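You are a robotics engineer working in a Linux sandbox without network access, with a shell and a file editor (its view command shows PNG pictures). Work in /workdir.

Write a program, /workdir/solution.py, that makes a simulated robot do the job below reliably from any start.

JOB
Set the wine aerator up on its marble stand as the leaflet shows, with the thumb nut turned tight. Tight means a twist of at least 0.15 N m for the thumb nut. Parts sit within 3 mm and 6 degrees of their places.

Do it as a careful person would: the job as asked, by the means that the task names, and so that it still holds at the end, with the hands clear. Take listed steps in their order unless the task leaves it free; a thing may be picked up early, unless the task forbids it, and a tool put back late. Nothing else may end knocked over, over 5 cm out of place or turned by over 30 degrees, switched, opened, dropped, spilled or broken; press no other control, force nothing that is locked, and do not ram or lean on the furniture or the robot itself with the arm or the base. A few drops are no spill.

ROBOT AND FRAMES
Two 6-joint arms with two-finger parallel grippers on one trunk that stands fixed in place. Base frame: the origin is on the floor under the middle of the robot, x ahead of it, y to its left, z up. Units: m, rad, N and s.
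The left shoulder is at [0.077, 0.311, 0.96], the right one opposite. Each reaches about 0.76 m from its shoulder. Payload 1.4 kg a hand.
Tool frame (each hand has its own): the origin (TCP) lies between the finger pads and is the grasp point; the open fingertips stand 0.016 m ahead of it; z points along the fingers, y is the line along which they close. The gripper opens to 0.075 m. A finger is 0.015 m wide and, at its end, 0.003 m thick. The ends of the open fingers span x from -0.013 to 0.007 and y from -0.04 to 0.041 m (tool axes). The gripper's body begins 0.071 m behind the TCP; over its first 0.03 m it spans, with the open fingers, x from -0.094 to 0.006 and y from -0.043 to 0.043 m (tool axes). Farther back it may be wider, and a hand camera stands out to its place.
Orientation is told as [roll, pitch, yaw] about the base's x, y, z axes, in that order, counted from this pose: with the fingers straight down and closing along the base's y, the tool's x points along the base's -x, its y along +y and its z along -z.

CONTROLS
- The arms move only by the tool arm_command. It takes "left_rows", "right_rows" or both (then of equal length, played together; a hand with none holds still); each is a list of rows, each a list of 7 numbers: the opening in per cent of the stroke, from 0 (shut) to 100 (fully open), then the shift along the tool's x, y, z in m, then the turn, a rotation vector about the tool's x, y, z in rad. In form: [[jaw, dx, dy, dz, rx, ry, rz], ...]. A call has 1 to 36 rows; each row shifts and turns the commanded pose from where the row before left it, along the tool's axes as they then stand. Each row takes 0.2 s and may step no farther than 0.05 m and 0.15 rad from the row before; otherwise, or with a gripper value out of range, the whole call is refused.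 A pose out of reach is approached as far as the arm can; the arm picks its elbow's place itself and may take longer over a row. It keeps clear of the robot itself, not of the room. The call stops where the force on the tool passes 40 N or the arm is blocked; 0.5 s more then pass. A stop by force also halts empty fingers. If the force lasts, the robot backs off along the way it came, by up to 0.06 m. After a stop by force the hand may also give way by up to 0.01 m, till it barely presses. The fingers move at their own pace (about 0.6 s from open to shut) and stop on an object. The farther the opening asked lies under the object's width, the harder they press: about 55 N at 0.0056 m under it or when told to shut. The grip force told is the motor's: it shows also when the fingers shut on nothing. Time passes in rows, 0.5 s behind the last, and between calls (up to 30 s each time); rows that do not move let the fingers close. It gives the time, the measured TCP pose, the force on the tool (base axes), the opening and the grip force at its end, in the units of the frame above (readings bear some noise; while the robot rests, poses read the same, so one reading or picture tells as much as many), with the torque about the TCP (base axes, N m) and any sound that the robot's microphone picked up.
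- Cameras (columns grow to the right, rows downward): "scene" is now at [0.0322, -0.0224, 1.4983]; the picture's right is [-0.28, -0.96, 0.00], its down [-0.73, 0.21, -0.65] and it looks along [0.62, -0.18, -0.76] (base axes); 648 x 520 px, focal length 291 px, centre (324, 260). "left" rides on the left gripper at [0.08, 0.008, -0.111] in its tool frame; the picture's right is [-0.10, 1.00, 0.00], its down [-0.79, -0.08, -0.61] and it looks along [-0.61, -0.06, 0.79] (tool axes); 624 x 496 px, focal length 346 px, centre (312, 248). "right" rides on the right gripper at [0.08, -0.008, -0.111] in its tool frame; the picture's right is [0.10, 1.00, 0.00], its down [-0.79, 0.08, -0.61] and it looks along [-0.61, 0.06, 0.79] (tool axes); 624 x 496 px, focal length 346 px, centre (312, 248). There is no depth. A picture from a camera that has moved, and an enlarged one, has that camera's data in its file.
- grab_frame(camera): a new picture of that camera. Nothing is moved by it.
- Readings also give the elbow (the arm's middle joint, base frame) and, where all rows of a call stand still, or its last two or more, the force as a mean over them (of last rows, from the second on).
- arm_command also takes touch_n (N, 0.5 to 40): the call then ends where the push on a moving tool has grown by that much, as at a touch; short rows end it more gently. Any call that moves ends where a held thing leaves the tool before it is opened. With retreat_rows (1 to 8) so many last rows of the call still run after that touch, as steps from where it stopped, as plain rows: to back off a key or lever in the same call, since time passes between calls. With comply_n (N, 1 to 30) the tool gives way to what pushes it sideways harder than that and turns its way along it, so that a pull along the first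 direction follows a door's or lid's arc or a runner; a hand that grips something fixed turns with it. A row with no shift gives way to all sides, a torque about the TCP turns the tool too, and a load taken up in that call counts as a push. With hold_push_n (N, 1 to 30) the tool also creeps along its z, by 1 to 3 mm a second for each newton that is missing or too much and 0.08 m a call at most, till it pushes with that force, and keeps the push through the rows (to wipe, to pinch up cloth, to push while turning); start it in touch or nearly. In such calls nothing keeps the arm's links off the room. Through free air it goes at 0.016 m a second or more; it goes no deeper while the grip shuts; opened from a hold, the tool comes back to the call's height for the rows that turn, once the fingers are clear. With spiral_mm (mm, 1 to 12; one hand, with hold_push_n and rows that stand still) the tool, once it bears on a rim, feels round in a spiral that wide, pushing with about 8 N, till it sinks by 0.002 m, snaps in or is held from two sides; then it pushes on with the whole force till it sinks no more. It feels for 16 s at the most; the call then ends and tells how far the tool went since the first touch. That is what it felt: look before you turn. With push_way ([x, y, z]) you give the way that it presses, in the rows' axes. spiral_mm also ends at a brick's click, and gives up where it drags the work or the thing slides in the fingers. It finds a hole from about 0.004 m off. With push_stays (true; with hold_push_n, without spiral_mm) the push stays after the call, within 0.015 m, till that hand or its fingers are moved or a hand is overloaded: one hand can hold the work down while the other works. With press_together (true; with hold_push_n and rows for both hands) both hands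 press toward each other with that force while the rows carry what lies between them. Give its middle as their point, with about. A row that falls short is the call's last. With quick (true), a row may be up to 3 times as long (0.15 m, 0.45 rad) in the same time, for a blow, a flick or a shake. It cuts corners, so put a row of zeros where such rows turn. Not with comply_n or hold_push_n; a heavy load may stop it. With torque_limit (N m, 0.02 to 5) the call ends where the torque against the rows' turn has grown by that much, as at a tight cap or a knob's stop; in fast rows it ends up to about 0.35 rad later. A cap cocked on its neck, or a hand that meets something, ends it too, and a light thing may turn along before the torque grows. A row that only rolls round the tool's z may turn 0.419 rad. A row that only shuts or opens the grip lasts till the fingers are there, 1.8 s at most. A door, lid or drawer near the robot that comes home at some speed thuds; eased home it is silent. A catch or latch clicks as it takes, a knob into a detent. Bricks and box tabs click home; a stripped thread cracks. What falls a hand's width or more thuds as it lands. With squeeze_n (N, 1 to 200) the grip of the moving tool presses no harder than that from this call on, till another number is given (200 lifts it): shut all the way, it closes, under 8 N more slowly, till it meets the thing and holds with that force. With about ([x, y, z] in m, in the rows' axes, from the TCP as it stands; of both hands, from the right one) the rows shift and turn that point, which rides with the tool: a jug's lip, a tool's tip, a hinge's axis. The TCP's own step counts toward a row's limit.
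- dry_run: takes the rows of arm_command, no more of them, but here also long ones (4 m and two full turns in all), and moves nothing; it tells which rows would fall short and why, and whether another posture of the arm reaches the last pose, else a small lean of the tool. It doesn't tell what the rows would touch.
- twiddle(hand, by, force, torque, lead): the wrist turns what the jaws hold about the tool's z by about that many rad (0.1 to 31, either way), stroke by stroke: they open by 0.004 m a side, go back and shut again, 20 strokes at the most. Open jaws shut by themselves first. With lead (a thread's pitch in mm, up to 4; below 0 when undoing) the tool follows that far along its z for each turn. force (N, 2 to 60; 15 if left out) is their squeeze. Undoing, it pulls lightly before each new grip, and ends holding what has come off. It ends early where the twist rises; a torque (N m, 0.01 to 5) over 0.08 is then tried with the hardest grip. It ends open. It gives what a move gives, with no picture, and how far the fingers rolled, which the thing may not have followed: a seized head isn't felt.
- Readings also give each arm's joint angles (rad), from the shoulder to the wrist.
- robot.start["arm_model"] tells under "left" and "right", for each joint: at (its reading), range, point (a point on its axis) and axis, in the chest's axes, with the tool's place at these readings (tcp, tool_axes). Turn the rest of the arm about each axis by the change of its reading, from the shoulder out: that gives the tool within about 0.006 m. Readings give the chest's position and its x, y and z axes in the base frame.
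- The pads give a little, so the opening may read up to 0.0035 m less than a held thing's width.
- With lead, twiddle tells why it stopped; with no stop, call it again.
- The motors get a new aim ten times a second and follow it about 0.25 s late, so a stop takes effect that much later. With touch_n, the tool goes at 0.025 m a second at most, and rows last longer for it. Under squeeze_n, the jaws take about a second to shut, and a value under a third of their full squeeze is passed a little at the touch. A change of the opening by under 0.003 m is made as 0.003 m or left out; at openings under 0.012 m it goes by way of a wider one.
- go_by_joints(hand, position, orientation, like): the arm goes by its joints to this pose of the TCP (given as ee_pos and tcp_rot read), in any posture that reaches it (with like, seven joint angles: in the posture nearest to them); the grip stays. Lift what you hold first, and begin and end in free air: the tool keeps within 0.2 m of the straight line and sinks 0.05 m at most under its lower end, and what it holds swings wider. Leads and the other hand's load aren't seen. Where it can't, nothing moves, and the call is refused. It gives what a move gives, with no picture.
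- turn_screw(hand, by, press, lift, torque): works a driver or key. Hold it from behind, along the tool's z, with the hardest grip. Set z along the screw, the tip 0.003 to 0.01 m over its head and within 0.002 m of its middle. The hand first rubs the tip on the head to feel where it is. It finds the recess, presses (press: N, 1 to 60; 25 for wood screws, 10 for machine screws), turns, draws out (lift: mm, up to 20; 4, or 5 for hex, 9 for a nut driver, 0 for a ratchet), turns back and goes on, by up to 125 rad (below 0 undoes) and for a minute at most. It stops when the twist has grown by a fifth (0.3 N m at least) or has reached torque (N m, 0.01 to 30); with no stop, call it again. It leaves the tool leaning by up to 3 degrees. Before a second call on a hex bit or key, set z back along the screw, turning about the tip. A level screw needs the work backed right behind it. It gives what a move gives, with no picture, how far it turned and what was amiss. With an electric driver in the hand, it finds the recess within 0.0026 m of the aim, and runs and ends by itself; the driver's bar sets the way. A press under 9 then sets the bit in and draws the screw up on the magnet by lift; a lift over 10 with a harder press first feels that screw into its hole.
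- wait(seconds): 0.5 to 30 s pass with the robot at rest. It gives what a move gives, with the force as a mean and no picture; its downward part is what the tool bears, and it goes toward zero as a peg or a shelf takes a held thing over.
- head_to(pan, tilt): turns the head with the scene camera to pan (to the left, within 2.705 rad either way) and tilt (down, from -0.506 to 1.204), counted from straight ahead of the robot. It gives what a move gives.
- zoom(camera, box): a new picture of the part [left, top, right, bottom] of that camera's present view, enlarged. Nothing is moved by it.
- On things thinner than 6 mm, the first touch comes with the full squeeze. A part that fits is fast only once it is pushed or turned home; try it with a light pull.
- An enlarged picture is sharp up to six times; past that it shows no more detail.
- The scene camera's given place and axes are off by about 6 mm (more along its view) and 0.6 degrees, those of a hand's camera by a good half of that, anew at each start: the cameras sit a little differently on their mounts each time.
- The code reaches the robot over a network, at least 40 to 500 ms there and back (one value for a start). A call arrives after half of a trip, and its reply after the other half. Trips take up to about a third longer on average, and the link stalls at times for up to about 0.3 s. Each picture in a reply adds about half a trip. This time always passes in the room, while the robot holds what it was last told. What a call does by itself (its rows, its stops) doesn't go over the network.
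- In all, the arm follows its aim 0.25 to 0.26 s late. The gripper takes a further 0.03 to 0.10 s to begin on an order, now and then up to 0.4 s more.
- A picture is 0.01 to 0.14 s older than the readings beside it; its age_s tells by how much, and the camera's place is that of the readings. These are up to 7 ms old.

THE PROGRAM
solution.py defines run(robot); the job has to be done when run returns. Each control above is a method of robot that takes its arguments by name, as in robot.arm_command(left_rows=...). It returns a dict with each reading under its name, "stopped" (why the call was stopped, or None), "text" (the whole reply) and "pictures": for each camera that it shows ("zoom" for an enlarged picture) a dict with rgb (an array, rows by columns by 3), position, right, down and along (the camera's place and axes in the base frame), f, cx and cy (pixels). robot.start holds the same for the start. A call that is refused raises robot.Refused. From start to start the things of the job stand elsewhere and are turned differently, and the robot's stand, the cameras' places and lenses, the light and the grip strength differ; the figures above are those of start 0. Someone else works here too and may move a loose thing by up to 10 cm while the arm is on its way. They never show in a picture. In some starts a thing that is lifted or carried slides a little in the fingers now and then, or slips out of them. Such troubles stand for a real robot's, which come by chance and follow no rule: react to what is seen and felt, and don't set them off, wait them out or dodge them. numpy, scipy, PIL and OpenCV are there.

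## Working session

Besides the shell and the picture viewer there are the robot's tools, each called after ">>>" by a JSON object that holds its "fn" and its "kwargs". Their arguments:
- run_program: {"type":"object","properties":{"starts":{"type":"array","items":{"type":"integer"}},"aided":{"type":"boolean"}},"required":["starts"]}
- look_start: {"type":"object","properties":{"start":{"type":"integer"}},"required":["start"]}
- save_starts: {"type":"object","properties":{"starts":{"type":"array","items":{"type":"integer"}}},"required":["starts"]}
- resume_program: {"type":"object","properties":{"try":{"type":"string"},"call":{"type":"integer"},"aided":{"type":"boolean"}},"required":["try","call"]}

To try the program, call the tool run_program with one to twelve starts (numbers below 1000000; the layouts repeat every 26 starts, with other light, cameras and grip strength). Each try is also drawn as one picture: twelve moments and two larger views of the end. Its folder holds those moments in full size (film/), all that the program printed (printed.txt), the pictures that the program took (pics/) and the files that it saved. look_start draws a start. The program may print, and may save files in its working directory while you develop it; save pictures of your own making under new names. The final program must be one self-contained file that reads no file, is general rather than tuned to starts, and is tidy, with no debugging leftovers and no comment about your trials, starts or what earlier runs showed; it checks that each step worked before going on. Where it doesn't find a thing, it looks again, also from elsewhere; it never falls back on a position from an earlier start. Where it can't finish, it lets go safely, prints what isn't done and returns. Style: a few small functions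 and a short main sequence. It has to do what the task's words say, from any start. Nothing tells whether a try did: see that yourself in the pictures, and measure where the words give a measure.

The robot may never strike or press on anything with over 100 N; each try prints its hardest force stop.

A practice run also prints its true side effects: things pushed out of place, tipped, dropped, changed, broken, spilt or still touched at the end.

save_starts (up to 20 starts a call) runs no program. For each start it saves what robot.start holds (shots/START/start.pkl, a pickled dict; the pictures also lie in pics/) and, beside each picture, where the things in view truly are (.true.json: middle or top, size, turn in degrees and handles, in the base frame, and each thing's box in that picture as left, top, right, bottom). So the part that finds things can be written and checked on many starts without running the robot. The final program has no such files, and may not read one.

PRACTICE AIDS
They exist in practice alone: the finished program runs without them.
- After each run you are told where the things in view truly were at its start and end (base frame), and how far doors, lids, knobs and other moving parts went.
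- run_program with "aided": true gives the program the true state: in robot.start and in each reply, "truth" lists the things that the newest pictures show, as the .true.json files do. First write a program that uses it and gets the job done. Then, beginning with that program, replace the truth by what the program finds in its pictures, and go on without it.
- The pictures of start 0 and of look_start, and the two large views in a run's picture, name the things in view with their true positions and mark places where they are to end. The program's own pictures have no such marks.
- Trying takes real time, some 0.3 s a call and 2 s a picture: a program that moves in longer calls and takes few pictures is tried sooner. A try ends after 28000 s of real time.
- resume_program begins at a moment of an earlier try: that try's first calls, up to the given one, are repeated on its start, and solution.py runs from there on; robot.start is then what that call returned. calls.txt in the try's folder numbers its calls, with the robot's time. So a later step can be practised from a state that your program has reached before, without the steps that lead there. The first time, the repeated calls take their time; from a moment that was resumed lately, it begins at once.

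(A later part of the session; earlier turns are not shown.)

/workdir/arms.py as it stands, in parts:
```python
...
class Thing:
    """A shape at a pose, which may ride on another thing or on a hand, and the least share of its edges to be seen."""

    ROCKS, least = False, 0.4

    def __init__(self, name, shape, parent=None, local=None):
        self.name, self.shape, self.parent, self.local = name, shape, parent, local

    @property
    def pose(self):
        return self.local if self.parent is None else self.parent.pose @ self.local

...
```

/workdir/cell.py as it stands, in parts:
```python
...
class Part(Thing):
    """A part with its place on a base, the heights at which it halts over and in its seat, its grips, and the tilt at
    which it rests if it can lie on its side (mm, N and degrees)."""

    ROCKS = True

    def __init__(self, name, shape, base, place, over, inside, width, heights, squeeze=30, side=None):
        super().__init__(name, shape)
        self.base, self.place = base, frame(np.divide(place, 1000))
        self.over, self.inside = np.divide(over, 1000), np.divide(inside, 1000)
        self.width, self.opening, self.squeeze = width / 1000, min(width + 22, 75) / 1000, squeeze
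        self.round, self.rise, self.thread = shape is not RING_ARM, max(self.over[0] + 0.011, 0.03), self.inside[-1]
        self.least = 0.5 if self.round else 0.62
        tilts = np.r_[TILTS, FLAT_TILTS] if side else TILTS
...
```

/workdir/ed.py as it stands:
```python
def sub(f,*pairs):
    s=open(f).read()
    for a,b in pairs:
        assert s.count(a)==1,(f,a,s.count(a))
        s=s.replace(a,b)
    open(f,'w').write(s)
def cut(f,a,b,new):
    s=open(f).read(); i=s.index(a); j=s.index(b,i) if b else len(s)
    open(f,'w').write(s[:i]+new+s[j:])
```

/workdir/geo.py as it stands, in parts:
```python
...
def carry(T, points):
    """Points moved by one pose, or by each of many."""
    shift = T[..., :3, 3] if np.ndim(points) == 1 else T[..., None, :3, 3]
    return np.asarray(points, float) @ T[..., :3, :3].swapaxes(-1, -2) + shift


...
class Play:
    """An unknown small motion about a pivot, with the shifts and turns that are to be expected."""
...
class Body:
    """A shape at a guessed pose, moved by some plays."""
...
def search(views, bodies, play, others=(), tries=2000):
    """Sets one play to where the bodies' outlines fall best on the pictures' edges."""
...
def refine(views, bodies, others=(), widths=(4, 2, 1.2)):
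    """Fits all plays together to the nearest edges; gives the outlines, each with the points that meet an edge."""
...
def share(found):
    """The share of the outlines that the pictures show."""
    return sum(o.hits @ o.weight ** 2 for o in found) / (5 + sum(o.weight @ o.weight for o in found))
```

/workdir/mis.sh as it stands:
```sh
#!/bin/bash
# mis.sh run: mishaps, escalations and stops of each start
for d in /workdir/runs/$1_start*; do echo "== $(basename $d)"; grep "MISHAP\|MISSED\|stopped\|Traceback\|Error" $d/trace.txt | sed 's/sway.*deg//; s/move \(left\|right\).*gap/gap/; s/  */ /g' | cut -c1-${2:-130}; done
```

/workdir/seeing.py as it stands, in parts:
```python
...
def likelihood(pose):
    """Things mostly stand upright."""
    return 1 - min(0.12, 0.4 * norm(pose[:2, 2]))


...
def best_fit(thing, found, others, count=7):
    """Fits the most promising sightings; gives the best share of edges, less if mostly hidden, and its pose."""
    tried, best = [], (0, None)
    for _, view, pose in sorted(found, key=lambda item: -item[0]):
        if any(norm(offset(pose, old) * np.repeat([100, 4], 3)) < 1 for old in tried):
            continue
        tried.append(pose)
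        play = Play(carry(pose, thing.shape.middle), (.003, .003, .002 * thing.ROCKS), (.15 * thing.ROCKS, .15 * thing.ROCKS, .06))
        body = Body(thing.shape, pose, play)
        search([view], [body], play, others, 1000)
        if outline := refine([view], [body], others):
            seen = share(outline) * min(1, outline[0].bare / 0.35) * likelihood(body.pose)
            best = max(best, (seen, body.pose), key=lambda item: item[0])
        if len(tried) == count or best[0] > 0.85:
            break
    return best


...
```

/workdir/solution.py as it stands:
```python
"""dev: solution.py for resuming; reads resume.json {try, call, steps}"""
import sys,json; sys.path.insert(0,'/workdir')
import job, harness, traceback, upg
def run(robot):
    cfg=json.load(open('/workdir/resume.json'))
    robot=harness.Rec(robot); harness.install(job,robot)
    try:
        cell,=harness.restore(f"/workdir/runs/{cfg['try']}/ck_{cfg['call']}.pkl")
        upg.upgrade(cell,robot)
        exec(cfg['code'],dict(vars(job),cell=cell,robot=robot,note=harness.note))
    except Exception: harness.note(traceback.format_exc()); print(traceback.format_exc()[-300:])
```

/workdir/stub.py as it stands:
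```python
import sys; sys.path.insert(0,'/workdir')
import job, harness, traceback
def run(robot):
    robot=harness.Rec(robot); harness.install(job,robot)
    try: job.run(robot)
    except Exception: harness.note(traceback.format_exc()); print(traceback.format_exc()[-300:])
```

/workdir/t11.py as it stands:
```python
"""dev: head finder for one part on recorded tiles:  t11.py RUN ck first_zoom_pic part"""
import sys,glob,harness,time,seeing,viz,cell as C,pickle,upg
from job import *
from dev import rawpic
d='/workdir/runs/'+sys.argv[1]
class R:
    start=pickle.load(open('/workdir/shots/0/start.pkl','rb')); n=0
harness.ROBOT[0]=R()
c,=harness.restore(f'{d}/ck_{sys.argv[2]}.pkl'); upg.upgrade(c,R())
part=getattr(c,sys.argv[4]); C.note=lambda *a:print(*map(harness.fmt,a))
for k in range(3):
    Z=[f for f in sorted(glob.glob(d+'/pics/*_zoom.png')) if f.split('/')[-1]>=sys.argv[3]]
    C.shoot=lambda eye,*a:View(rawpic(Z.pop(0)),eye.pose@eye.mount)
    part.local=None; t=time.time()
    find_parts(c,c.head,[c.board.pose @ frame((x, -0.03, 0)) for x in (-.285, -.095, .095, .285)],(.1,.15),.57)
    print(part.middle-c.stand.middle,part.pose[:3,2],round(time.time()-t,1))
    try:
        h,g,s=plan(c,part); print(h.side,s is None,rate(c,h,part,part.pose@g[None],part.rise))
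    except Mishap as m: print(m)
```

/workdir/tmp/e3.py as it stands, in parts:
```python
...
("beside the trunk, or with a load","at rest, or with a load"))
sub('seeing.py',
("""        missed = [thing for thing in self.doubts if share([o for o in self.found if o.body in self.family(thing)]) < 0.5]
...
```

```bash
cd /workdir && export OPENBLAS_NUM_THREADS=1; python - <<'E'
from ed import sub
sub('seeing.py',("""        search([view], [body], play, others, 1000)
        if outline := refine([view], [body], others):
            seen = share(outline) * min(1, outline[0].bare / 0.35) * likelihood(body.pose)
            best = max(best, (seen, body.pose), key=lambda item: item[0])
""","""        for farther in (False, True):
            if farther:
                search([view], [body], play, others, 1000)
            if outline := refine([view], [body], others):
                seen = share(outline) * min(1, outline[0].bare / 0.35) * likelihood(body.pose)
                best = max(best, (seen, body.pose), key=lambda item: item[0])
"""))
E
python t11.py 039_start92 43 047 cup | head -3; python t6.py '039*' '038*' '037*' '035*' '030*' 2>&1 | sed 's/_start/_/; s/ s0.* b0...//' | cut -c1-150
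```

```text
found drip cup 0.8222 p[548.9 -35.8 782.8] yaw-135.2 tilt40.5
[-0.0396 -0.0438 -0.0909] [-0.4717 -0.4462  0.7605] 3.1
right False [1.0891]
030_13 cup 0.93 2mm t0/0|rin 0.92 2mm t0/0|nut 0.81 3mm t1/0|aer 0.88 1mm t0/0|sie 0.69 8mm t27/26 25s
030_14 cup 0.89 1mm t0/0|rin 0.90 1mm t0/0|nut 0.82 1mm t1/0|aer 0.89 2mm t1/0|sie 0.71 8mm t27/27 24s
030_15 cup 0.94 3mm t0/0|rin 0.92 3mm t0/0|nut 0.87 3mm t1/0|aer 0.91 1mm t0/0|sie 0.90 2mm t0/0 22s
030_16 cup 0.95 1mm t0/0|rin 0.93 1mm t0/0|nut 0.86 1mm t1/0|aer 0.88 1mm t0/0|sie 0.87 1mm t0/0 22s
030_17 cup 0.91 1mm t0/0|rin 0.93 1mm t1/0|nut 0.75 1mm t2/0|aer 0.89 2mm t2/0|sie 0.74 9mm t21/20 23s
030_18 cup 0.87 1mm t0/0|rin 0.91 0mm t0/0|nut 0.85 0mm t1/0|aer 0.88 0mm t0/0|sie 0.80 1mm t0/0 22s
030_19 cup 0.87 8mm t2/0|rin 0.93 2mm t1/0|nut 0.78 11mm t85/82|aer 0.90 1mm t0/0|sie 0.91 0mm t0/0 22s
030_20 cup 0.74 17mm t26/0|rin 0.89 1mm t1/0|nut 0.66 3mm t23/0|aer 0.88 1mm t1/0|sie 0.81 2mm t0/0 23s
035_14 cup 0.89 1mm t0/0|rin 0.89 1mm t0/0|nut 0.83 1mm t2/0|aer 0.88 2mm t1/0|sie 0.73 2mm t27/27 22s
035_19 cup 0.88 8mm t2/0|rin 0.92 2mm t1/0|nut 0.77 11mm t85/82|aer 0.90 1mm t0/0|sie 0.91 0mm t0/0 23s
035_45 cup 0.95 1mm t0/0|rin 0.88 1mm t1/0|nut 0.77 11mm t84/82|aer 0.84 0mm t0/0|sie 0.90 1mm t0/0 22s
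035_7 cup 0.94 2mm t0/0|rin 0.92 3mm t0/0|nut 0.87 4mm t1/0|aer 0.91 2mm t0/0|sie 0.66 7mm t25/25 22s
037_21 cup 0.91 1mm t0/0|rin 0.93 1mm t0/0|nut 0.85 0mm t1/0|aer 0.90 1mm t0/0|sie 0.71 3mm t21/21 21s
037_22 cup 0.75 16mm t24/0|rin 0.90 1mm t1/0|nut 0.67 3mm t18/0|aer 0.79 1mm t0/0|sie 0.91 1mm t0/0 23s
037_23 cup 0.88 1mm t0/0|rin 0.89 2mm t1/0|nut 0.87 1mm t1/0|aer 0.87 1mm t0/0|sie 0.89 0mm t0/0 20s
037_24 cup 0.74 16mm t26/0|rin 0.90 1mm t1/0|nut 0.84 1mm t1/0|aer 0.91 1mm t0/0|sie 0.86 1mm t0/0 22s
037_25 cup 0.82 9mm t2/0|rin 0.90 0mm t2/0|nut 0.81 2mm t11/0|aer 0.91 2mm t1/0|sie 0.85 6mm t0/0 23s
037_66 cup 0.90 10mm t2/0|rin 0.91 1mm t0/0|nut 0.76 4mm t14/0|aer 0.90 2mm t0/0|sie 0.77 8mm t27/27 24s
037_68 cup 0.94 2mm t0/0|rin 0.90 2mm t0/0|nut 0.79 3mm t1/0|aer 0.85 2mm t1/0|sie 0.85 3mm t0/0 22s
037_71 cup 0.79 9mm t10/0|rin 0.92 1mm t1/0|nut 0.76 11mm t85/82|aer 0.88 0mm t0/0|sie 0.90 0mm t0/0 23s
038_25 cup 0.79 8mm t10/0|rin 0.90 0mm t2/0|nut 0.82 3mm t11/0|aer 0.91 2mm t1/0|sie 0.85 1mm t0/0 23s
038_48 cup 0.77 16mm t25/0|rin 0.91 1mm t1/0|nut 0.74 3mm t19/0|aer 0.78 1mm t1/0|sie 0.92 1mm t0/0 25s
038_50 cup 0.90 2mm t0/0|rin 0.93 2mm t1/0|nut 0.84 2mm t1/0|aer 0.87 2mm t0/0|sie 0.87 4mm t0/0 23s
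038_66 cup 0.91 10mm t2/0|rin 0.90 1mm t0/0|nut 0.71 4mm t16/0|aer 0.90 2mm t0/0|sie 0.75 8mm t27/27 23s
038_73 cup 0.94 1mm t0/0|rin 0.92 1mm t0/0|nut 0.84 1mm t1/0|aer 0.88 1mm t0/0|sie 0.73 4mm t21/21 24s
038_92 cup 0.84 9mm t1/0|rin 0.90 1mm t0/0|nut 0.88 1mm t2/0|aer 0.87 2mm t1/0|sie 0.73 2mm t24/27 22s
038_93 cup 0.91 1mm t0/0|rin 0.91 1mm t0/0|nut 0.77 1mm t1/0|aer 0.92 2mm t0/0|sie 0.91 2mm t0/0 22s
038_96 cup 0.89 1mm t0/0|rin 0.93 1mm t0/0|nut 0.88 0mm t1/0|aer 0.92 0mm t0/0|sie 0.83 1mm t0/0 23s
039_40 cup 0.90 2mm t0/0|rin 0.89 2mm t0/0|nut 0.86 2mm t1/0|aer 0.87 4mm t1/0|sie 0.65 8mm t27/27 23s
039_42 cup 0.94 1mm t0/0|rin 0.91 1mm t1/0|nut 0.78 1mm t1/0|aer 0.88 1mm t1/0|sie 0.87 1mm t0/0 23s
039_44 cup 0.94 1mm t0/0|rin 0.91 0mm t0/0|nut 0.80 3mm t3/0|aer 0.92 0mm t0/0|sie 0.86 1mm t0/0 23s
039_47 cup 0.92 1mm t0/0|rin 0.92 1mm t0/0|nut 0.85 1mm t1/0|aer 0.90 1mm t0/0|sie 0.72 3mm t21/21 23s
039_51 cup 0.86 9mm t2/0|rin 0.92 1mm t1/0|nut 0.71 1mm t1/0|aer 0.92 2mm t1/0|sie 0.93 0mm t0/0 24s
039_66 cup 0.90 10mm t2/0|rin 0.89 1mm t0/0|nut 0.70 1mm t2/0|aer 0.89 2mm t0/0|sie 0.77 2mm t27/27 24s
039_92 cup 0.84 8mm t1/0|rin 0.89 1mm t0/0|nut 0.88 1mm t2/0|aer 0.87 2mm t1/0|sie 0.73 2mm t24/27 22s
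039_96 cup 0.89 1mm t0/0|rin 0.93 1mm t0/0|nut 0.87 0mm t1/0|aer 0.92 0mm t0/0|sie 0.83 1mm t0/0 22s
```

```bash
cd /workdir && export OPENBLAS_NUM_THREADS=1; python - <<'E'
from ed import sub
sub('seeing.py',("""        play = Play(carry(pose, thing.shape.middle), (.003, .003, .002 * thing.ROCKS), (.15 * thing.ROCKS, .15 * thing.ROCKS, .06))
        body = Body(thing.shape, pose, play)
        for farther in (False, True):
            if farther:
                search([view], [body], play, others, 1000)
            if outline := refine([view], [body], others):
                seen = share(outline) * min(1, outline[0].bare / 0.35) * likelihood(body.pose)
                best = max(best, (seen, body.pose), key=lambda item: item[0])
""","""        for rock in thing.ROCKS:
            play = Play(carry(pose, thing.shape.middle), (.003, .003, rock / 75), (rock, rock, .06))
            body = Body(thing.shape, pose, play)
            search([view], [body], play, others, 1000)
            if outline := refine([view], [body], others):
                seen = share(outline) * min(1, outline[0].bare / 0.35) * likelihood(body.pose)
                best = max(best, (seen - 0.01 * play.x[3:5] @ play.x[3:5], body.pose), key=lambda item: item[0])
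"""))
sub('cell.py',("    ROCKS = True\n","    ROCKS = (0, 0.15)\n"))
sub('arms.py',("ROCKS, least = False, 0.4","ROCKS, least = (0,), 0.4"))
E
python t11.py 039_start92 43 047 cup | head -3; python t6.py '039*' '038*' '037*' '035*' '030*' 2>&1 | sed 's/_start/_/; s/ s0.* b0...//' | cut -c1-150
```

```text
found drip cup 0.8156 p[545.1 -35.3 788.3] yaw-135.4 tilt41.4
[-0.0435 -0.0434 -0.0854] [-0.474  -0.4603  0.7506] 3.2
right True [1.7379]
030_13 cup 0.92 2mm t0/0|rin 0.91 2mm t0/0|nut 0.82 3mm t0/0|aer 0.88 1mm t0/0|sie 0.68 8mm t27/26 25s
030_14 cup 0.90 0mm t0/0|rin 0.90 0mm t0/0|nut 0.82 1mm t1/0|aer 0.89 2mm t0/0|sie 0.70 8mm t27/27 25s
030_15 cup 0.94 3mm t0/0|rin 0.92 3mm t0/0|nut 0.88 3mm t0/0|aer 0.92 1mm t0/0|sie 0.90 2mm t0/0 23s
030_16 cup 0.95 0mm t0/0|rin 0.94 1mm t0/0|nut 0.86 0mm t0/0|aer 0.89 1mm t0/0|sie 0.87 1mm t0/0 22s
030_17 cup 0.91 1mm t0/0|rin 0.94 1mm t0/0|nut 0.76 1mm t0/0|aer 0.90 1mm t0/0|sie 0.75 10mm t20/20 25s
030_18 cup 0.87 1mm t0/0|rin 0.91 0mm t0/0|nut 0.85 0mm t0/0|aer 0.90 1mm t0/0|sie 0.80 1mm t0/0 24s
030_19 cup 0.90 1mm t0/0|rin 0.94 2mm t0/0|nut 0.82 11mm t82/82|aer 0.90 1mm t0/0|sie 0.91 0mm t0/0 23s
030_20 cup 0.76 1mm t0/0|rin 0.91 1mm t0/0|nut 0.61 2mm t0/0|aer 0.90 2mm t0/0|sie 0.81 2mm t0/0 25s
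035_14 cup 0.89 1mm t0/0|rin 0.90 0mm t0/0|nut 0.82 1mm t2/0|aer 0.89 2mm t0/0|sie 0.72 8mm t27/27 24s
035_19 cup 0.90 1mm t0/0|rin 0.93 2mm t0/0|nut 0.83 11mm t82/82|aer 0.90 1mm t0/0|sie 0.91 0mm t0/0 22s
035_45 cup 0.95 1mm t0/0|rin 0.89 1mm t0/0|nut 0.79 11mm t82/82|aer 0.85 1mm t0/0|sie 0.90 1mm t0/0 22s
035_7 cup 0.94 2mm t0/0|rin 0.91 3mm t0/0|nut 0.87 4mm t1/0|aer 0.91 2mm t0/0|sie 0.66 7mm t25/25 23s
037_21 cup 0.91 1mm t0/0|rin 0.93 0mm t0/0|nut 0.85 0mm t1/0|aer 0.91 1mm t0/0|sie 0.67 9mm t22/21 22s
037_22 cup 0.80 0mm t0/0|rin 0.90 0mm t0/0|nut 0.65 3mm t23/0|aer 0.79 1mm t0/0|sie 0.92 0mm t0/0 24s
037_23 cup 0.89 1mm t0/0|rin 0.90 2mm t0/0|nut 0.87 1mm t1/0|aer 0.87 1mm t0/0|sie 0.88 0mm t0/0 20s
037_24 cup 0.73 1mm t0/0|rin 0.90 1mm t0/0|nut 0.84 1mm t1/0|aer 0.92 1mm t0/0|sie 0.86 1mm t0/0 23s
037_25 cup 0.84 1mm t0/0|rin 0.89 0mm t2/0|nut 0.80 2mm t10/0|aer 0.91 2mm t0/0|sie 0.85 1mm t0/0 24s
037_66 cup 0.93 1mm t0/0|rin 0.91 0mm t0/0|nut 0.73 1mm t2/0|aer 0.90 2mm t0/0|sie 0.75 8mm t27/27 23s
037_68 cup 0.95 2mm t0/0|rin 0.90 2mm t0/0|nut 0.79 3mm t0/0|aer 0.86 3mm t0/0|sie 0.86 3mm t0/0 23s
037_71 cup 0.87 1mm t0/0|rin 0.94 1mm t0/0|nut 0.80 11mm t82/82|aer 0.90 1mm t0/0|sie 0.90 0mm t0/0 22s
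038_25 cup 0.84 1mm t0/0|rin 0.90 0mm t2/0|nut 0.80 3mm t11/0|aer 0.91 2mm t0/0|sie 0.85 1mm t0/0 24s
038_48 cup 0.78 0mm t0/0|rin 0.92 0mm t0/0|nut 0.74 3mm t23/0|aer 0.79 1mm t0/0|sie 0.92 1mm t0/0 26s
038_50 cup 0.91 2mm t0/0|rin 0.92 2mm t1/0|nut 0.85 2mm t1/0|aer 0.87 2mm t0/0|sie 0.87 4mm t0/0 23s
038_66 cup 0.92 1mm t0/0|rin 0.90 1mm t0/0|nut 0.72 1mm t0/0|aer 0.90 2mm t0/0|sie 0.75 8mm t27/27 24s
038_73 cup 0.94 1mm t0/0|rin 0.92 2mm t0/0|nut 0.84 1mm t1/0|aer 0.90 1mm t0/0|sie 0.69 9mm t22/21 24s
038_92 cup 0.82 1mm t0/0|rin 0.90 1mm t0/0|nut 0.87 1mm t2/0|aer 0.87 2mm t0/0|sie 0.71 8mm t27/27 23s
038_93 cup 0.91 1mm t0/0|rin 0.91 1mm t0/0|nut 0.77 1mm t1/0|aer 0.92 2mm t0/0|sie 0.90 2mm t0/0 23s
038_96 cup 0.89 0mm t0/0|rin 0.93 0mm t0/0|nut 0.88 0mm t0/0|aer 0.93 1mm t0/0|sie 0.83 1mm t0/0 24s
039_40 cup 0.90 2mm t0/0|rin 0.90 2mm t0/0|nut 0.86 2mm t0/0|aer 0.88 4mm t0/0|sie 0.64 8mm t27/27 23s
039_42 cup 0.94 1mm t0/0|rin 0.92 1mm t0/0|nut 0.79 1mm t0/0|aer 0.89 1mm t0/0|sie 0.88 0mm t0/0 23s
039_44 cup 0.95 0mm t0/0|rin 0.92 0mm t0/0|nut 0.80 0mm t0/0|aer 0.93 1mm t0/0|sie 0.86 1mm t0/0 23s
039_47 cup 0.92 1mm t0/0|rin 0.92 1mm t0/0|nut 0.85 1mm t0/0|aer 0.90 1mm t0/0|sie 0.67 9mm t22/21 24s
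039_51 cup 0.89 1mm t0/0|rin 0.92 1mm t0/0|nut 0.74 1mm t0/0|aer 0.92 2mm t0/0|sie 0.93 0mm t0/0 25s
039_66 cup 0.92 1mm t0/0|rin 0.89 0mm t0/0|nut 0.70 1mm t0/0|aer 0.90 2mm t0/0|sie 0.76 8mm t27/27 26s
039_92 cup 0.82 1mm t0/0|rin 0.90 1mm t0/0|nut 0.88 1mm t2/0|aer 0.87 2mm t0/0|sie 0.71 8mm t27/27 25s
039_96 cup 0.89 0mm t0/0|rin 0.93 1mm t0/0|nut 0.88 0mm t0/0|aer 0.93 1mm t0/0|sie 0.83 1mm t0/0 23s
```

```bash
cd /workdir && cp stub.py solution.py
```

```text
(no output)
```

>>> {"fn": "run_program", "kwargs": {"starts": [27,31,45,92,74,46,77,35], "aided": true}}

```text
start 27: the program ran to its end; ended at 617 s after 362 calls; force stops 0; side effects: none; picture: runs/042_start27/film.png
truly, at the start (base frame, m): marble aerator stand middle [0.458, 0.045, 0.88], turned -90.0 degrees; drip cup middle [0.363, 0.175, 0.778], turned -90.0 degrees; ring arm middle [0.468, 0.22, 0.779], turned -90.0 degrees; wine aerator middle [0.423, -0.083, 0.819], turned -113.0 degrees; sediment sieve middle [0.364, -0.206, 0.78], turned 53.0 degrees; thumb nut middle [0.307, 0.108, 0.772], turned 19.0 degrees; black work board middle [0.418, 0.05, 0.796], turned -90.0 degrees; aerator leaflet middle [0.628, 0.04, 0.893], turned -90.0 degrees; tumbler middle [0.63, -0.46, 0.806], turned -90.0 degrees; dip dish middle [0.62, -0.31, 0.78], turned -90.0 degrees; right table drawer middle [0.513, -0.537, 0.639], slid to 0.0 (shut 0.0, open 0.33); middle table drawer middle [0.513, 0.05, 0.639], slid to 0.0 (shut 0.0, open 0.33)
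truly, at the end (base frame, m): marble aerator stand middle [0.461, 0.043, 0.88], turned -91.0 degrees; drip cup middle [0.461, 0.019, 0.798], turned -62.0 degrees; ring arm middle [0.461, 0.048, 0.969], turned -91.0 degrees; wine aerator middle [0.46, 0.018, 0.957], turned -101.0 degrees; sediment sieve middle [0.46, 0.018, 1.005], turned 160.0 degrees; thumb nut middle [0.462, 0.093, 0.988], turned -118.0 degrees; black work board middle [0.419, 0.049, 0.796], turned -90.0 degrees
truly, parts that move: right table drawer slides from 0 (shut) to 330 (open) mm: 0 at the start, 0 to 0 on the way, 0 at the end; middle table drawer slides from 0 (shut) to 330 (open) mm: 0 at the start, 0 to 0 on the way, 0 at the end; left table drawer slides from 0 (shut) to 330 (open) mm: 0 at the start, 0 to 0 on the way, 0 at the end

start 31: the program ran to its end; ended at 700 s after 379 calls; force stops 0; side effects: none; picture: runs/042_start31/film.png
truly, at the start (base frame, m): marble aerator stand middle [0.508, -0.005, 0.88], turned -90.0 degrees; drip cup middle [0.399, 0.074, 0.778], turned -112.0 degrees; ring arm middle [0.518, 0.17, 0.779], turned -90.0 degrees; wine aerator middle [0.395, -0.049, 0.819], turned 67.0 degrees; sediment sieve middle [0.53, -0.181, 0.781], turned -4.0 degrees; thumb nut middle [0.558, 0.261, 0.771], turned -92.0 degrees; black work board middle [0.468, 0.0, 0.796], turned -90.0 degrees; aerator leaflet middle [0.678, -0.01, 0.893], turned -90.0 degrees
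truly, at the end (base frame, m): marble aerator stand middle [0.511, -0.007, 0.88], turned -91.0 degrees; drip cup middle [0.51, -0.031, 0.798], turned -38.0 degrees; ring arm middle [0.511, -0.001, 0.969], turned -91.0 degrees; wine aerator middle [0.511, -0.031, 0.957], turned 65.0 degrees; sediment sieve middle [0.511, -0.031, 1.005], turned -49.0 degrees; thumb nut middle [0.512, 0.043, 0.988], turned -136.0 degrees
truly, parts that move: middle table drawer slides from 0 (shut) to 330 (open) mm: 0 at the start, 0 to 0 on the way, 0 at the end; left table drawer slides from 0 (shut) to 330 (open) mm: 0 at the start, 0 to 0 on the way, 0 at the end

start 45: the program ran to its end; ended at 664 s after 406 calls; force stops 0; side effects: none; picture: runs/042_start45/film.png
truly, at the start (base frame, m): marble aerator stand middle [0.433, 0.144, 0.88], turned -45.0 degrees; drip cup middle [0.274, 0.168, 0.778], turned -45.0 degrees; ring arm middle [0.318, 0.29, 0.779], turned 145.0 degrees; wine aerator middle [0.53, 0.054, 0.819], turned -91.0 degrees; sediment sieve middle [0.358, 0.075, 0.781], turned 113.0 degrees; thumb nut middle [0.258, 0.091, 0.773], turned 125.0 degrees; black work board middle [0.402, 0.119, 0.796], turned -45.0 degrees; aerator leaflet middle [0.557, 0.26, 0.893], turned -45.0 degrees; record brush middle [0.346, 0.488, 0.771], turned -53.0 degrees; screw cap middle [0.663, 0.343, 0.975], turned 135.0 degrees; screw cap middle [0.657, 0.337, 1.127], turned 135.0 degrees; coaster middle [0.247, 0.587, 0.763], turned -35.0 degrees; whisky bottle middle [0.509, 0.601, 0.911], turned -57.0 degrees; foil capsule middle [0.733, 0.305, 1.051], turned 135.0 degrees; bottle stopper middle [0.421, 0.682, 1.073], turned -35.0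 degrees
truly, at the end (base frame, m): marble aerator stand middle [0.435, 0.142, 0.88], turned -46.0 degrees; drip cup middle [0.453, 0.125, 0.798], turned -76.0 degrees; ring arm middle [0.431, 0.146, 0.969], turned -46.0 degrees; wine aerator middle [0.452, 0.125, 0.957], turned -136.0 degrees; sediment sieve middle [0.452, 0.125, 1.005], turned 51.0 degrees; thumb nut middle [0.4, 0.178, 0.988], turned -167.0 degrees; record brush middle [0.346, 0.488, 0.771], turned -53.0 degrees; coaster middle [0.247, 0.587, 0.763], turned -35.0 degrees; black work board middle [0.402, 0.118, 0.796], turned -45.0 degrees; aerator leaflet middle [0.557, 0.26, 0.893], turned -45.0 degrees; whisky bottle middle [0.509, 0.601, 0.911], turned -57.0 degrees; whisky bottle middle [0.421, 0.682, 0.943], turned -35.0 degrees; coaster middle [0.163, 0.672, 0.763], turned -45.0 degrees; screw cap middle [0.663, 0.343, 0.975], turned 135.0 degrees; screw cap middle [0.657, 0.337, 1.127], turned 135.0 degrees
truly, parts that move: middle table drawer slides from 0 (shut) to 330 (open) mm: 0 at the start, 0 to 0 on the way, 0 at the end

start 92: the program ran to its end; ended at 620 s after 417 calls; force stops 0; side effects: none; picture: runs/042_start92/film.png
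truly, at the start (base frame, m): marble aerator stand middle [0.575, 0.002, 0.88], turned -45.0 degrees; drip cup middle [0.446, -0.013, 0.778], turned -66.0 degrees; ring arm middle [0.458, 0.133, 0.779], turned -45.0 degrees; wine aerator middle [0.607, -0.15, 0.822], turned -45.0 degrees; sediment sieve middle [0.506, -0.135, 0.779], turned 127.0 degrees; thumb nut middle [0.415, 0.048, 0.778], turned 134.0 degrees; record brush middle [0.488, 0.347, 0.771], turned -53.0 degrees; black work board middle [0.543, -0.022, 0.796], turned -45.0 degrees; coaster middle [0.389, 0.446, 0.763], turned -35.0 degrees; aerator leaflet middle [0.698, 0.119, 0.893], turned -45.0 degrees; coaster middle [0.304, 0.53, 0.763], turned -45.0 degrees
truly, at the end (base frame, m): marble aerator stand middle [0.577, 0.001, 0.88], turned -45.0 degrees; drip cup middle [0.596, -0.017, 0.798], turned -80.0 degrees; ring arm middle [0.574, 0.004, 0.969], turned -45.0 degrees; wine aerator middle [0.596, -0.017, 0.957], turned -32.0 degrees; sediment sieve middle [0.596, -0.017, 1.005], turned -174.0 degrees; thumb nut middle [0.542, 0.036, 0.988], turned 120.0 degrees; coaster middle [0.389, 0.446, 0.763], turned -35.0 degrees; coaster middle [0.304, 0.53, 0.763], turned -45.0 degrees; record brush middle [0.488, 0.347, 0.771], turned -53.0 degrees; bottle stopper middle [0.562, 0.541, 1.073], turned -35.0 degrees; whisky bottle middle [0.562, 0.541, 0.943], turned -35.0 degrees; bottle stopper middle [0.65, 0.46, 1.009], turned -57.0 degrees
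truly, parts that move: middle table drawer slides from 0 (shut) to 330 (open) mm: 0 at the start, 0 to 0 on the way, 0 at the end; speed knob turns from 0 (shut) to 60 (open) degrees: 60 at the start, 60 to 60 on the way, 60 at the end

start 74: the program ran to its end; ended at 794 s after 410 calls; force stops 0; side effects: none; picture: runs/042_start74/film.png
truly, at the start (base frame, m): marble aerator stand middle [0.383, 0.107, 0.88], turned 144.0 degrees; drip cup middle [0.297, 0.037, 0.778], turned 133.0 degrees; ring arm middle [0.281, 0.239, 0.779], turned -45.0 degrees; wine aerator middle [0.462, -0.126, 0.819], turned 10.0 degrees; sediment sieve middle [0.38, -0.064, 0.781], turned 58.0 degrees; thumb nut middle [0.216, 0.134, 0.778], turned 114.0 degrees; aerator leaflet middle [0.522, 0.225, 0.893], turned -45.0 degrees; black work board middle [0.366, 0.083, 0.796], turned -45.0 degrees; record brush middle [0.311, 0.453, 0.771], turned -53.0 degrees; screw cap middle [0.628, 0.308, 0.975], turned 135.0 degrees; screw cap middle [0.622, 0.302, 1.127], turned 135.0 degrees; whisky bottle middle [0.474, 0.566, 0.911], turned -57.0 degrees; foil capsule middle [0.698, 0.27, 1.051], turned 135.0 degrees; coaster middle [0.212, 0.552, 0.763], turned -35.0 degrees; booklet middle [0.628, 0.455, 0.855], turned 45.0 degrees; booklet middle [0.623, 0.469, 0.855], turned 45.0 degrees
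truly, at the end (base frame, m): marble aerator stand middle [0.384, 0.106, 0.88], turned 144.0 degrees; drip cup middle [0.364, 0.12, 0.798], turned 128.0 degrees; ring arm middle [0.389, 0.104, 0.969], turned 143.0 degrees; wine aerator middle [0.365, 0.121, 0.957], turned 16.0 degrees; sediment sieve middle [0.366, 0.12, 1.005], turned 66.0 degrees; thumb nut middle [0.425, 0.077, 0.988], turned 48.0 degrees; record brush middle [0.311, 0.453, 0.771], turned -53.0 degrees; coaster middle [0.212, 0.552, 0.763], turned -35.0 degrees; aerator leaflet middle [0.522, 0.225, 0.893], turned -45.0 degrees; whisky bottle middle [0.474, 0.566, 0.911], turned -57.0 degrees; whisky bottle middle [0.385, 0.647, 0.943], turned -35.0 degrees; black work board middle [0.367, 0.083, 0.796], turned -45.0 degrees; screw cap middle [0.628, 0.308, 0.975], turned 135.0 degrees; screw cap middle [0.622, 0.302, 1.127], turned 135.0 degrees; coaster middle [0.127, 0.636, 0.763], turned -45.0 degrees; booklet middle [0.623, 0.469, 0.855], turned 45.0 degrees
truly, parts that move: middle table drawer slides from 0 (shut) to 330 (open) mm: 0 at the start, 0 to 0 on the way, 0 at the end; power and volume knob turns from 0 (shut) to 240 (open) degrees: -0 at the start, -0 to -0 on the way, -0 at the end
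A step failed: stopped in row 4 (left hand): the held thing left the tool; the commanded pose is now the measured one

start 46: the program ran to its end; ended at 651 s after 355 calls; force stops 0; side effects: none; picture: runs/042_start46/film.png
truly, at the start (base frame, m): marble aerator stand middle [0.458, 0.037, 0.88], turned -45.0 degrees; drip cup middle [0.314, 0.021, 0.778], turned -139.0 degrees; ring arm middle [0.342, 0.168, 0.779], turned -45.0 degrees; wine aerator middle [0.386, -0.035, 0.819], turned -123.0 degrees; sediment sieve middle [0.613, -0.129, 0.781], turned 172.0 degrees; thumb nut middle [0.246, 0.121, 0.778], turned -45.0 degrees; black work board middle [0.427, 0.012, 0.796], turned -45.0 degrees; aerator leaflet middle [0.592, 0.154, 0.893], turned -45.0 degrees; record brush middle [0.382, 0.382, 0.771], turned -53.0 degrees; coaster middle [0.283, 0.481, 0.763], turned -35.0 degrees; screw cap middle [0.692, 0.231, 1.127], turned 135.0 degrees; middle table drawer middle [0.504, 0.08, 0.639], slid to 0.0 (shut 0.0, open 0.33); whisky bottle middle [0.544, 0.495, 0.911], turned -57.0 degrees
truly, at the end (base frame, m): marble aerator stand middle [0.46, 0.035, 0.88], turned -45.0 degrees; drip cup middle [0.478, 0.017, 0.798], turned 160.0 degrees; ring arm middle [0.457, 0.039, 0.969], turned -45.0 degrees; wine aerator middle [0.477, 0.017, 0.957], turned -138.0 degrees; sediment sieve middle [0.477, 0.018, 1.005], turned 171.0 degrees; thumb nut middle [0.425, 0.07, 0.988], turned -116.0 degrees; record brush middle [0.382, 0.382, 0.771], turned -53.0 degrees; coaster middle [0.283, 0.481, 0.763], turned -35.0 degrees; bottle stopper middle [0.456, 0.576, 1.073], turned -35.0 degrees; bottle stopper middle [0.544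, 0.495, 1.009], turned -57.0 degrees; coaster middle [0.198, 0.566, 0.763], turned -45.0 degrees; whisky bottle middle [0.456, 0.576, 0.943], turned -35.0 degrees; whisky bottle middle [0.544, 0.495, 0.911], turned -57.0 degrees; aerator leaflet middle [0.592, 0.154, 0.893], turned -45.0 degrees; black work board middle [0.427, 0.011, 0.796], turned -45.0 degrees
truly, parts that move: middle table drawer slides from 0 (shut) to 330 (open) mm: 0 at the start, 0 to 0 on the way, 0 at the end; left table drawer slides from 0 (shut) to 330 (open) mm: 0 at the start, 0 to 0 on the way, 0 at the end

start 77: the program ran to its end; ended at 585 s after 365 calls; force stops 0; side effects: none; picture: runs/042_start77/film.png
truly, at the start (base frame, m): marble aerator stand middle [0.425, -0.04, 0.88], turned -131.0 degrees; drip cup middle [0.342, 0.033, 0.778], turned 0.0 degrees; ring arm middle [0.352, 0.168, 0.779], turned -45.0 degrees; wine aerator middle [0.501, -0.114, 0.822], turned -45.0 degrees; sediment sieve middle [0.581, -0.168, 0.781], turned -108.0 degrees; thumb nut middle [0.257, 0.122, 0.778], turned -45.0 degrees; black work board middle [0.437, 0.013, 0.796], turned -45.0 degrees; aerator leaflet middle [0.592, 0.154, 0.893], turned -45.0 degrees; record brush middle [0.382, 0.382, 0.771], turned -53.0 degrees; coaster middle [0.283, 0.481, 0.763], turned -35.0 degrees; screw cap middle [0.692, 0.231, 1.127], turned 135.0 degrees; middle table drawer middle [0.504, 0.08, 0.639], slid to 0.0 (shut 0.0, open 0.33); whisky bottle middle [0.544, 0.495, 0.911], turned -57.0 degrees
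truly, at the end (base frame, m): marble aerator stand middle [0.425, -0.021, 0.88], turned -144.0 degrees; drip cup middle [0.405, -0.036, 0.798], turned -23.0 degrees; ring arm middle [0.429, -0.018, 0.969], turned -144.0 degrees; wine aerator middle [0.406, -0.035, 0.957], turned -40.0 degrees; sediment sieve middle [0.405, -0.034, 1.005], turned -71.0 degrees; thumb nut middle [0.466, 0.009, 0.988], turned -97.0 degrees; record brush middle [0.382, 0.382, 0.771], turned -53.0 degrees; coaster middle [0.283, 0.481, 0.763], turned -35.0 degrees; coaster middle [0.198, 0.566, 0.763], turned -45.0 degrees; bottle stopper middle [0.456, 0.576, 1.073], turned -35.0 degrees; whisky bottle middle [0.456, 0.576, 0.943], turned -35.0 degrees; bottle stopper middle [0.544, 0.495, 1.009], turned -57.0 degrees; whisky bottle middle [0.544, 0.495, 0.911], turned -57.0 degrees; aerator leaflet middle [0.592, 0.154, 0.893], turned -45.0 degrees
truly, parts that move: middle table drawer slides from 0 (shut) to 330 (open) mm: 0 at the start, 0 to 0 on the way, 0 at the end

start 35: the program ran to its end; ended at 598 s after 383 calls; force stops 0; side effects: none; picture: runs/042_start35/film.png
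truly, at the start (base frame, m): marble aerator stand middle [0.504, 0.036, 0.88], turned -90.0 degrees; drip cup middle [0.384, 0.077, 0.778], turned -94.0 degrees; ring arm middle [0.515, 0.211, 0.779], turned -90.0 degrees; wine aerator middle [0.502, -0.118, 0.819], turned 110.0 degrees; sediment sieve middle [0.459, -0.219, 0.778], turned 9.0 degrees; thumb nut middle [0.454, 0.214, 0.778], turned 162.0 degrees
truly, at the end (base frame, m): marble aerator stand middle [0.505, 0.035, 0.88], turned -91.0 degrees; drip cup middle [0.506, 0.01, 0.798], turned -139.0 degrees; ring arm middle [0.505, 0.041, 0.969], turned -91.0 degrees; wine aerator middle [0.505, 0.011, 0.957], turned 138.0 degrees; sediment sieve middle [0.505, 0.012, 1.005], turned 69.0 degrees; thumb nut middle [0.506, 0.085, 0.988], turned 148.0 degrees
truly, parts that move: middle table drawer slides from 0 (shut) to 330 (open) mm: 0 at the start, 0 to 0 on the way, 0 at the end; right table drawer slides from 0 (shut) to 330 (open) mm: 0 at the start, 0 to 0 on the way, 0 at the end
```

```bash
cd /workdir; ./mis.sh 042; grep "TRUE marble\|plan\|stroke\|CHECKPOINT" runs/042_start77/trace.txt | sed 's/  */ /g' | cut -c1-150
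```

```text
== 042_start27
[80 124s] fit left x1.7 nut0.38 MISSED
[276 488s] gap 0.0265 stopped in row 20 (left hand): the torque grew by the amount asked; the commanded pose is now the measured o
[284 503s] gap 0.0265 stopped in row 10 (left hand): the torque grew by the amount asked; the commanded pose is now the measured o
[292 514s] gap 0.0265 stopped in row 10 (left hand): the torque grew by the amount asked; the commanded pose is now the measured o
== 042_start31
[287 551s] gap 0.0265 stopped in row 16 (left hand): the torque grew by the amount asked; the commanded pose is now the measured o
[295 565s] gap 0.0269 stopped in row 5 (left hand): the torque grew by the amount asked; the commanded pose is now the measured on
[303 575s] gap 0.0269 stopped in row 3 (left hand): the torque grew by the amount asked; the commanded pose is now the measured on
[346 644s] fit right x1.6 sieve0.35 MISSED
== 042_start35
[295 478s] gap 0.0269 stopped in row 17 (left hand): the torque grew by the amount asked; the commanded pose is now the measured o
[303 493s] gap 0.0265 stopped in row 10 (left hand): the torque grew by the amount asked; the commanded pose is now the measured o
[311 501s] gap 0.0269 stopped in row 3 (left hand): the torque grew by the amount asked; the commanded pose is now the measured on
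== 042_start45
[328 560s] gap 0.0268 stopped in row 18 (left hand): the torque grew by the amount asked; the commanded pose is now the measured o
[336 571s] gap 0.0266 stopped in row 3 (left hand): the torque grew by the amount asked; the commanded pose is now the measured on
[344 579s] gap 0.0265 stopped in row 3 (left hand): the torque grew by the amount asked; the commanded pose is now the measured on
== 042_start46
[274 522s] gap 0.0266 stopped in row 20 (left hand): the torque grew by the amount asked; the commanded pose is now the measured o
[282 536s] gap 0.0266 stopped in row 5 (left hand): the torque grew by the amount asked; the commanded pose is now the measured on
[290 548s] gap 0.0266 stopped in row 8 (left hand): the torque grew by the amount asked; the commanded pose is now the measured on
== 042_start74
[58 121s] gap 0 stopped in row 4 (left hand): the held thing left the tool; the commanded pose is now the measured one
[58 121s] MISHAP stopped in row 4 (left hand): the held thing left the tool; the commanded pose is now the measured one
[327 653s] gap 0.027 stopped in row 19 (left hand): the torque grew by the amount asked; the commanded pose is now the measured on
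[335 667s] gap 0.0268 stopped in row 3 (left hand): the torque grew by the amount asked; the commanded pose is now the measured on
[343 677s] gap 0.0266 stopped in row 3 (left hand): the torque grew by the amount asked; the commanded pose is now the measured on
== 042_start77
[130 197s] fit right x3.0 stand0.74 arm0.55 nut0.88 MISSED
[155 240s] fit right x3.0 stand0.75 arm0.56 nut0.93 MISSED
[282 467s] gap 0.0264 stopped in row 19 (right hand): the torque grew by the amount asked; the commanded pose is now the measured 
[290 480s] gap 0.0264 stopped in row 7 (right hand): the torque grew by the amount asked; the commanded pose is now the measured o
[298 491s] gap 0.0264 stopped in row 7 (right hand): the torque grew by the amount asked; the commanded pose is now the measured o
== 042_start92
[322 493s] gap 0.0265 stopped in row 3 (left hand): the torque grew by the amount asked; the commanded pose is now the measured on
[330 502s] gap 0.0269 stopped in row 3 (left hand): the torque grew by the amount asked; the commanded pose is now the measured on
[338 511s] gap 0.0265 stopped in row 8 (left hand): the torque grew by the amount asked; the commanded pose is now the measured on
[13 6s] CHECKPOINT 13 call 13
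[13 6s] plan drip cup right 1.023 (6,2) False
[48 75s] CHECKPOINT 48 call 48
[48 75s] plan ring arm left 0.7938 (1,5) False
[83 124s] CHECKPOINT 83 call 83
[83 124s] plan thumb nut right 0.7149 (8,7) False
[111 163s] CHECKPOINT 111 call 111
[115 172s] stroke right 26 p[ 3.8 4.7 19.5] yaw51.4 tilt126.0
[128 196s] TRUE marble aerator stand [0.426, -0.04, 0.88] -> [0.425, -0.034, 0.88] yaw -135 tilt 1
[153 240s] TRUE marble aerator stand [0.423, -0.029, 0.88] -> [0.423, -0.024, 0.88] yaw -142 tilt 0
[305 498s] CHECKPOINT 305 call 305
[305 498s] plan aerator right 0.4256 (5,4) False
[339 548s] CHECKPOINT 339 call 339
[339 548s] plan sieve right 0.482 (3,2) False
[365 584s] CHECKPOINT 365 call 365
```

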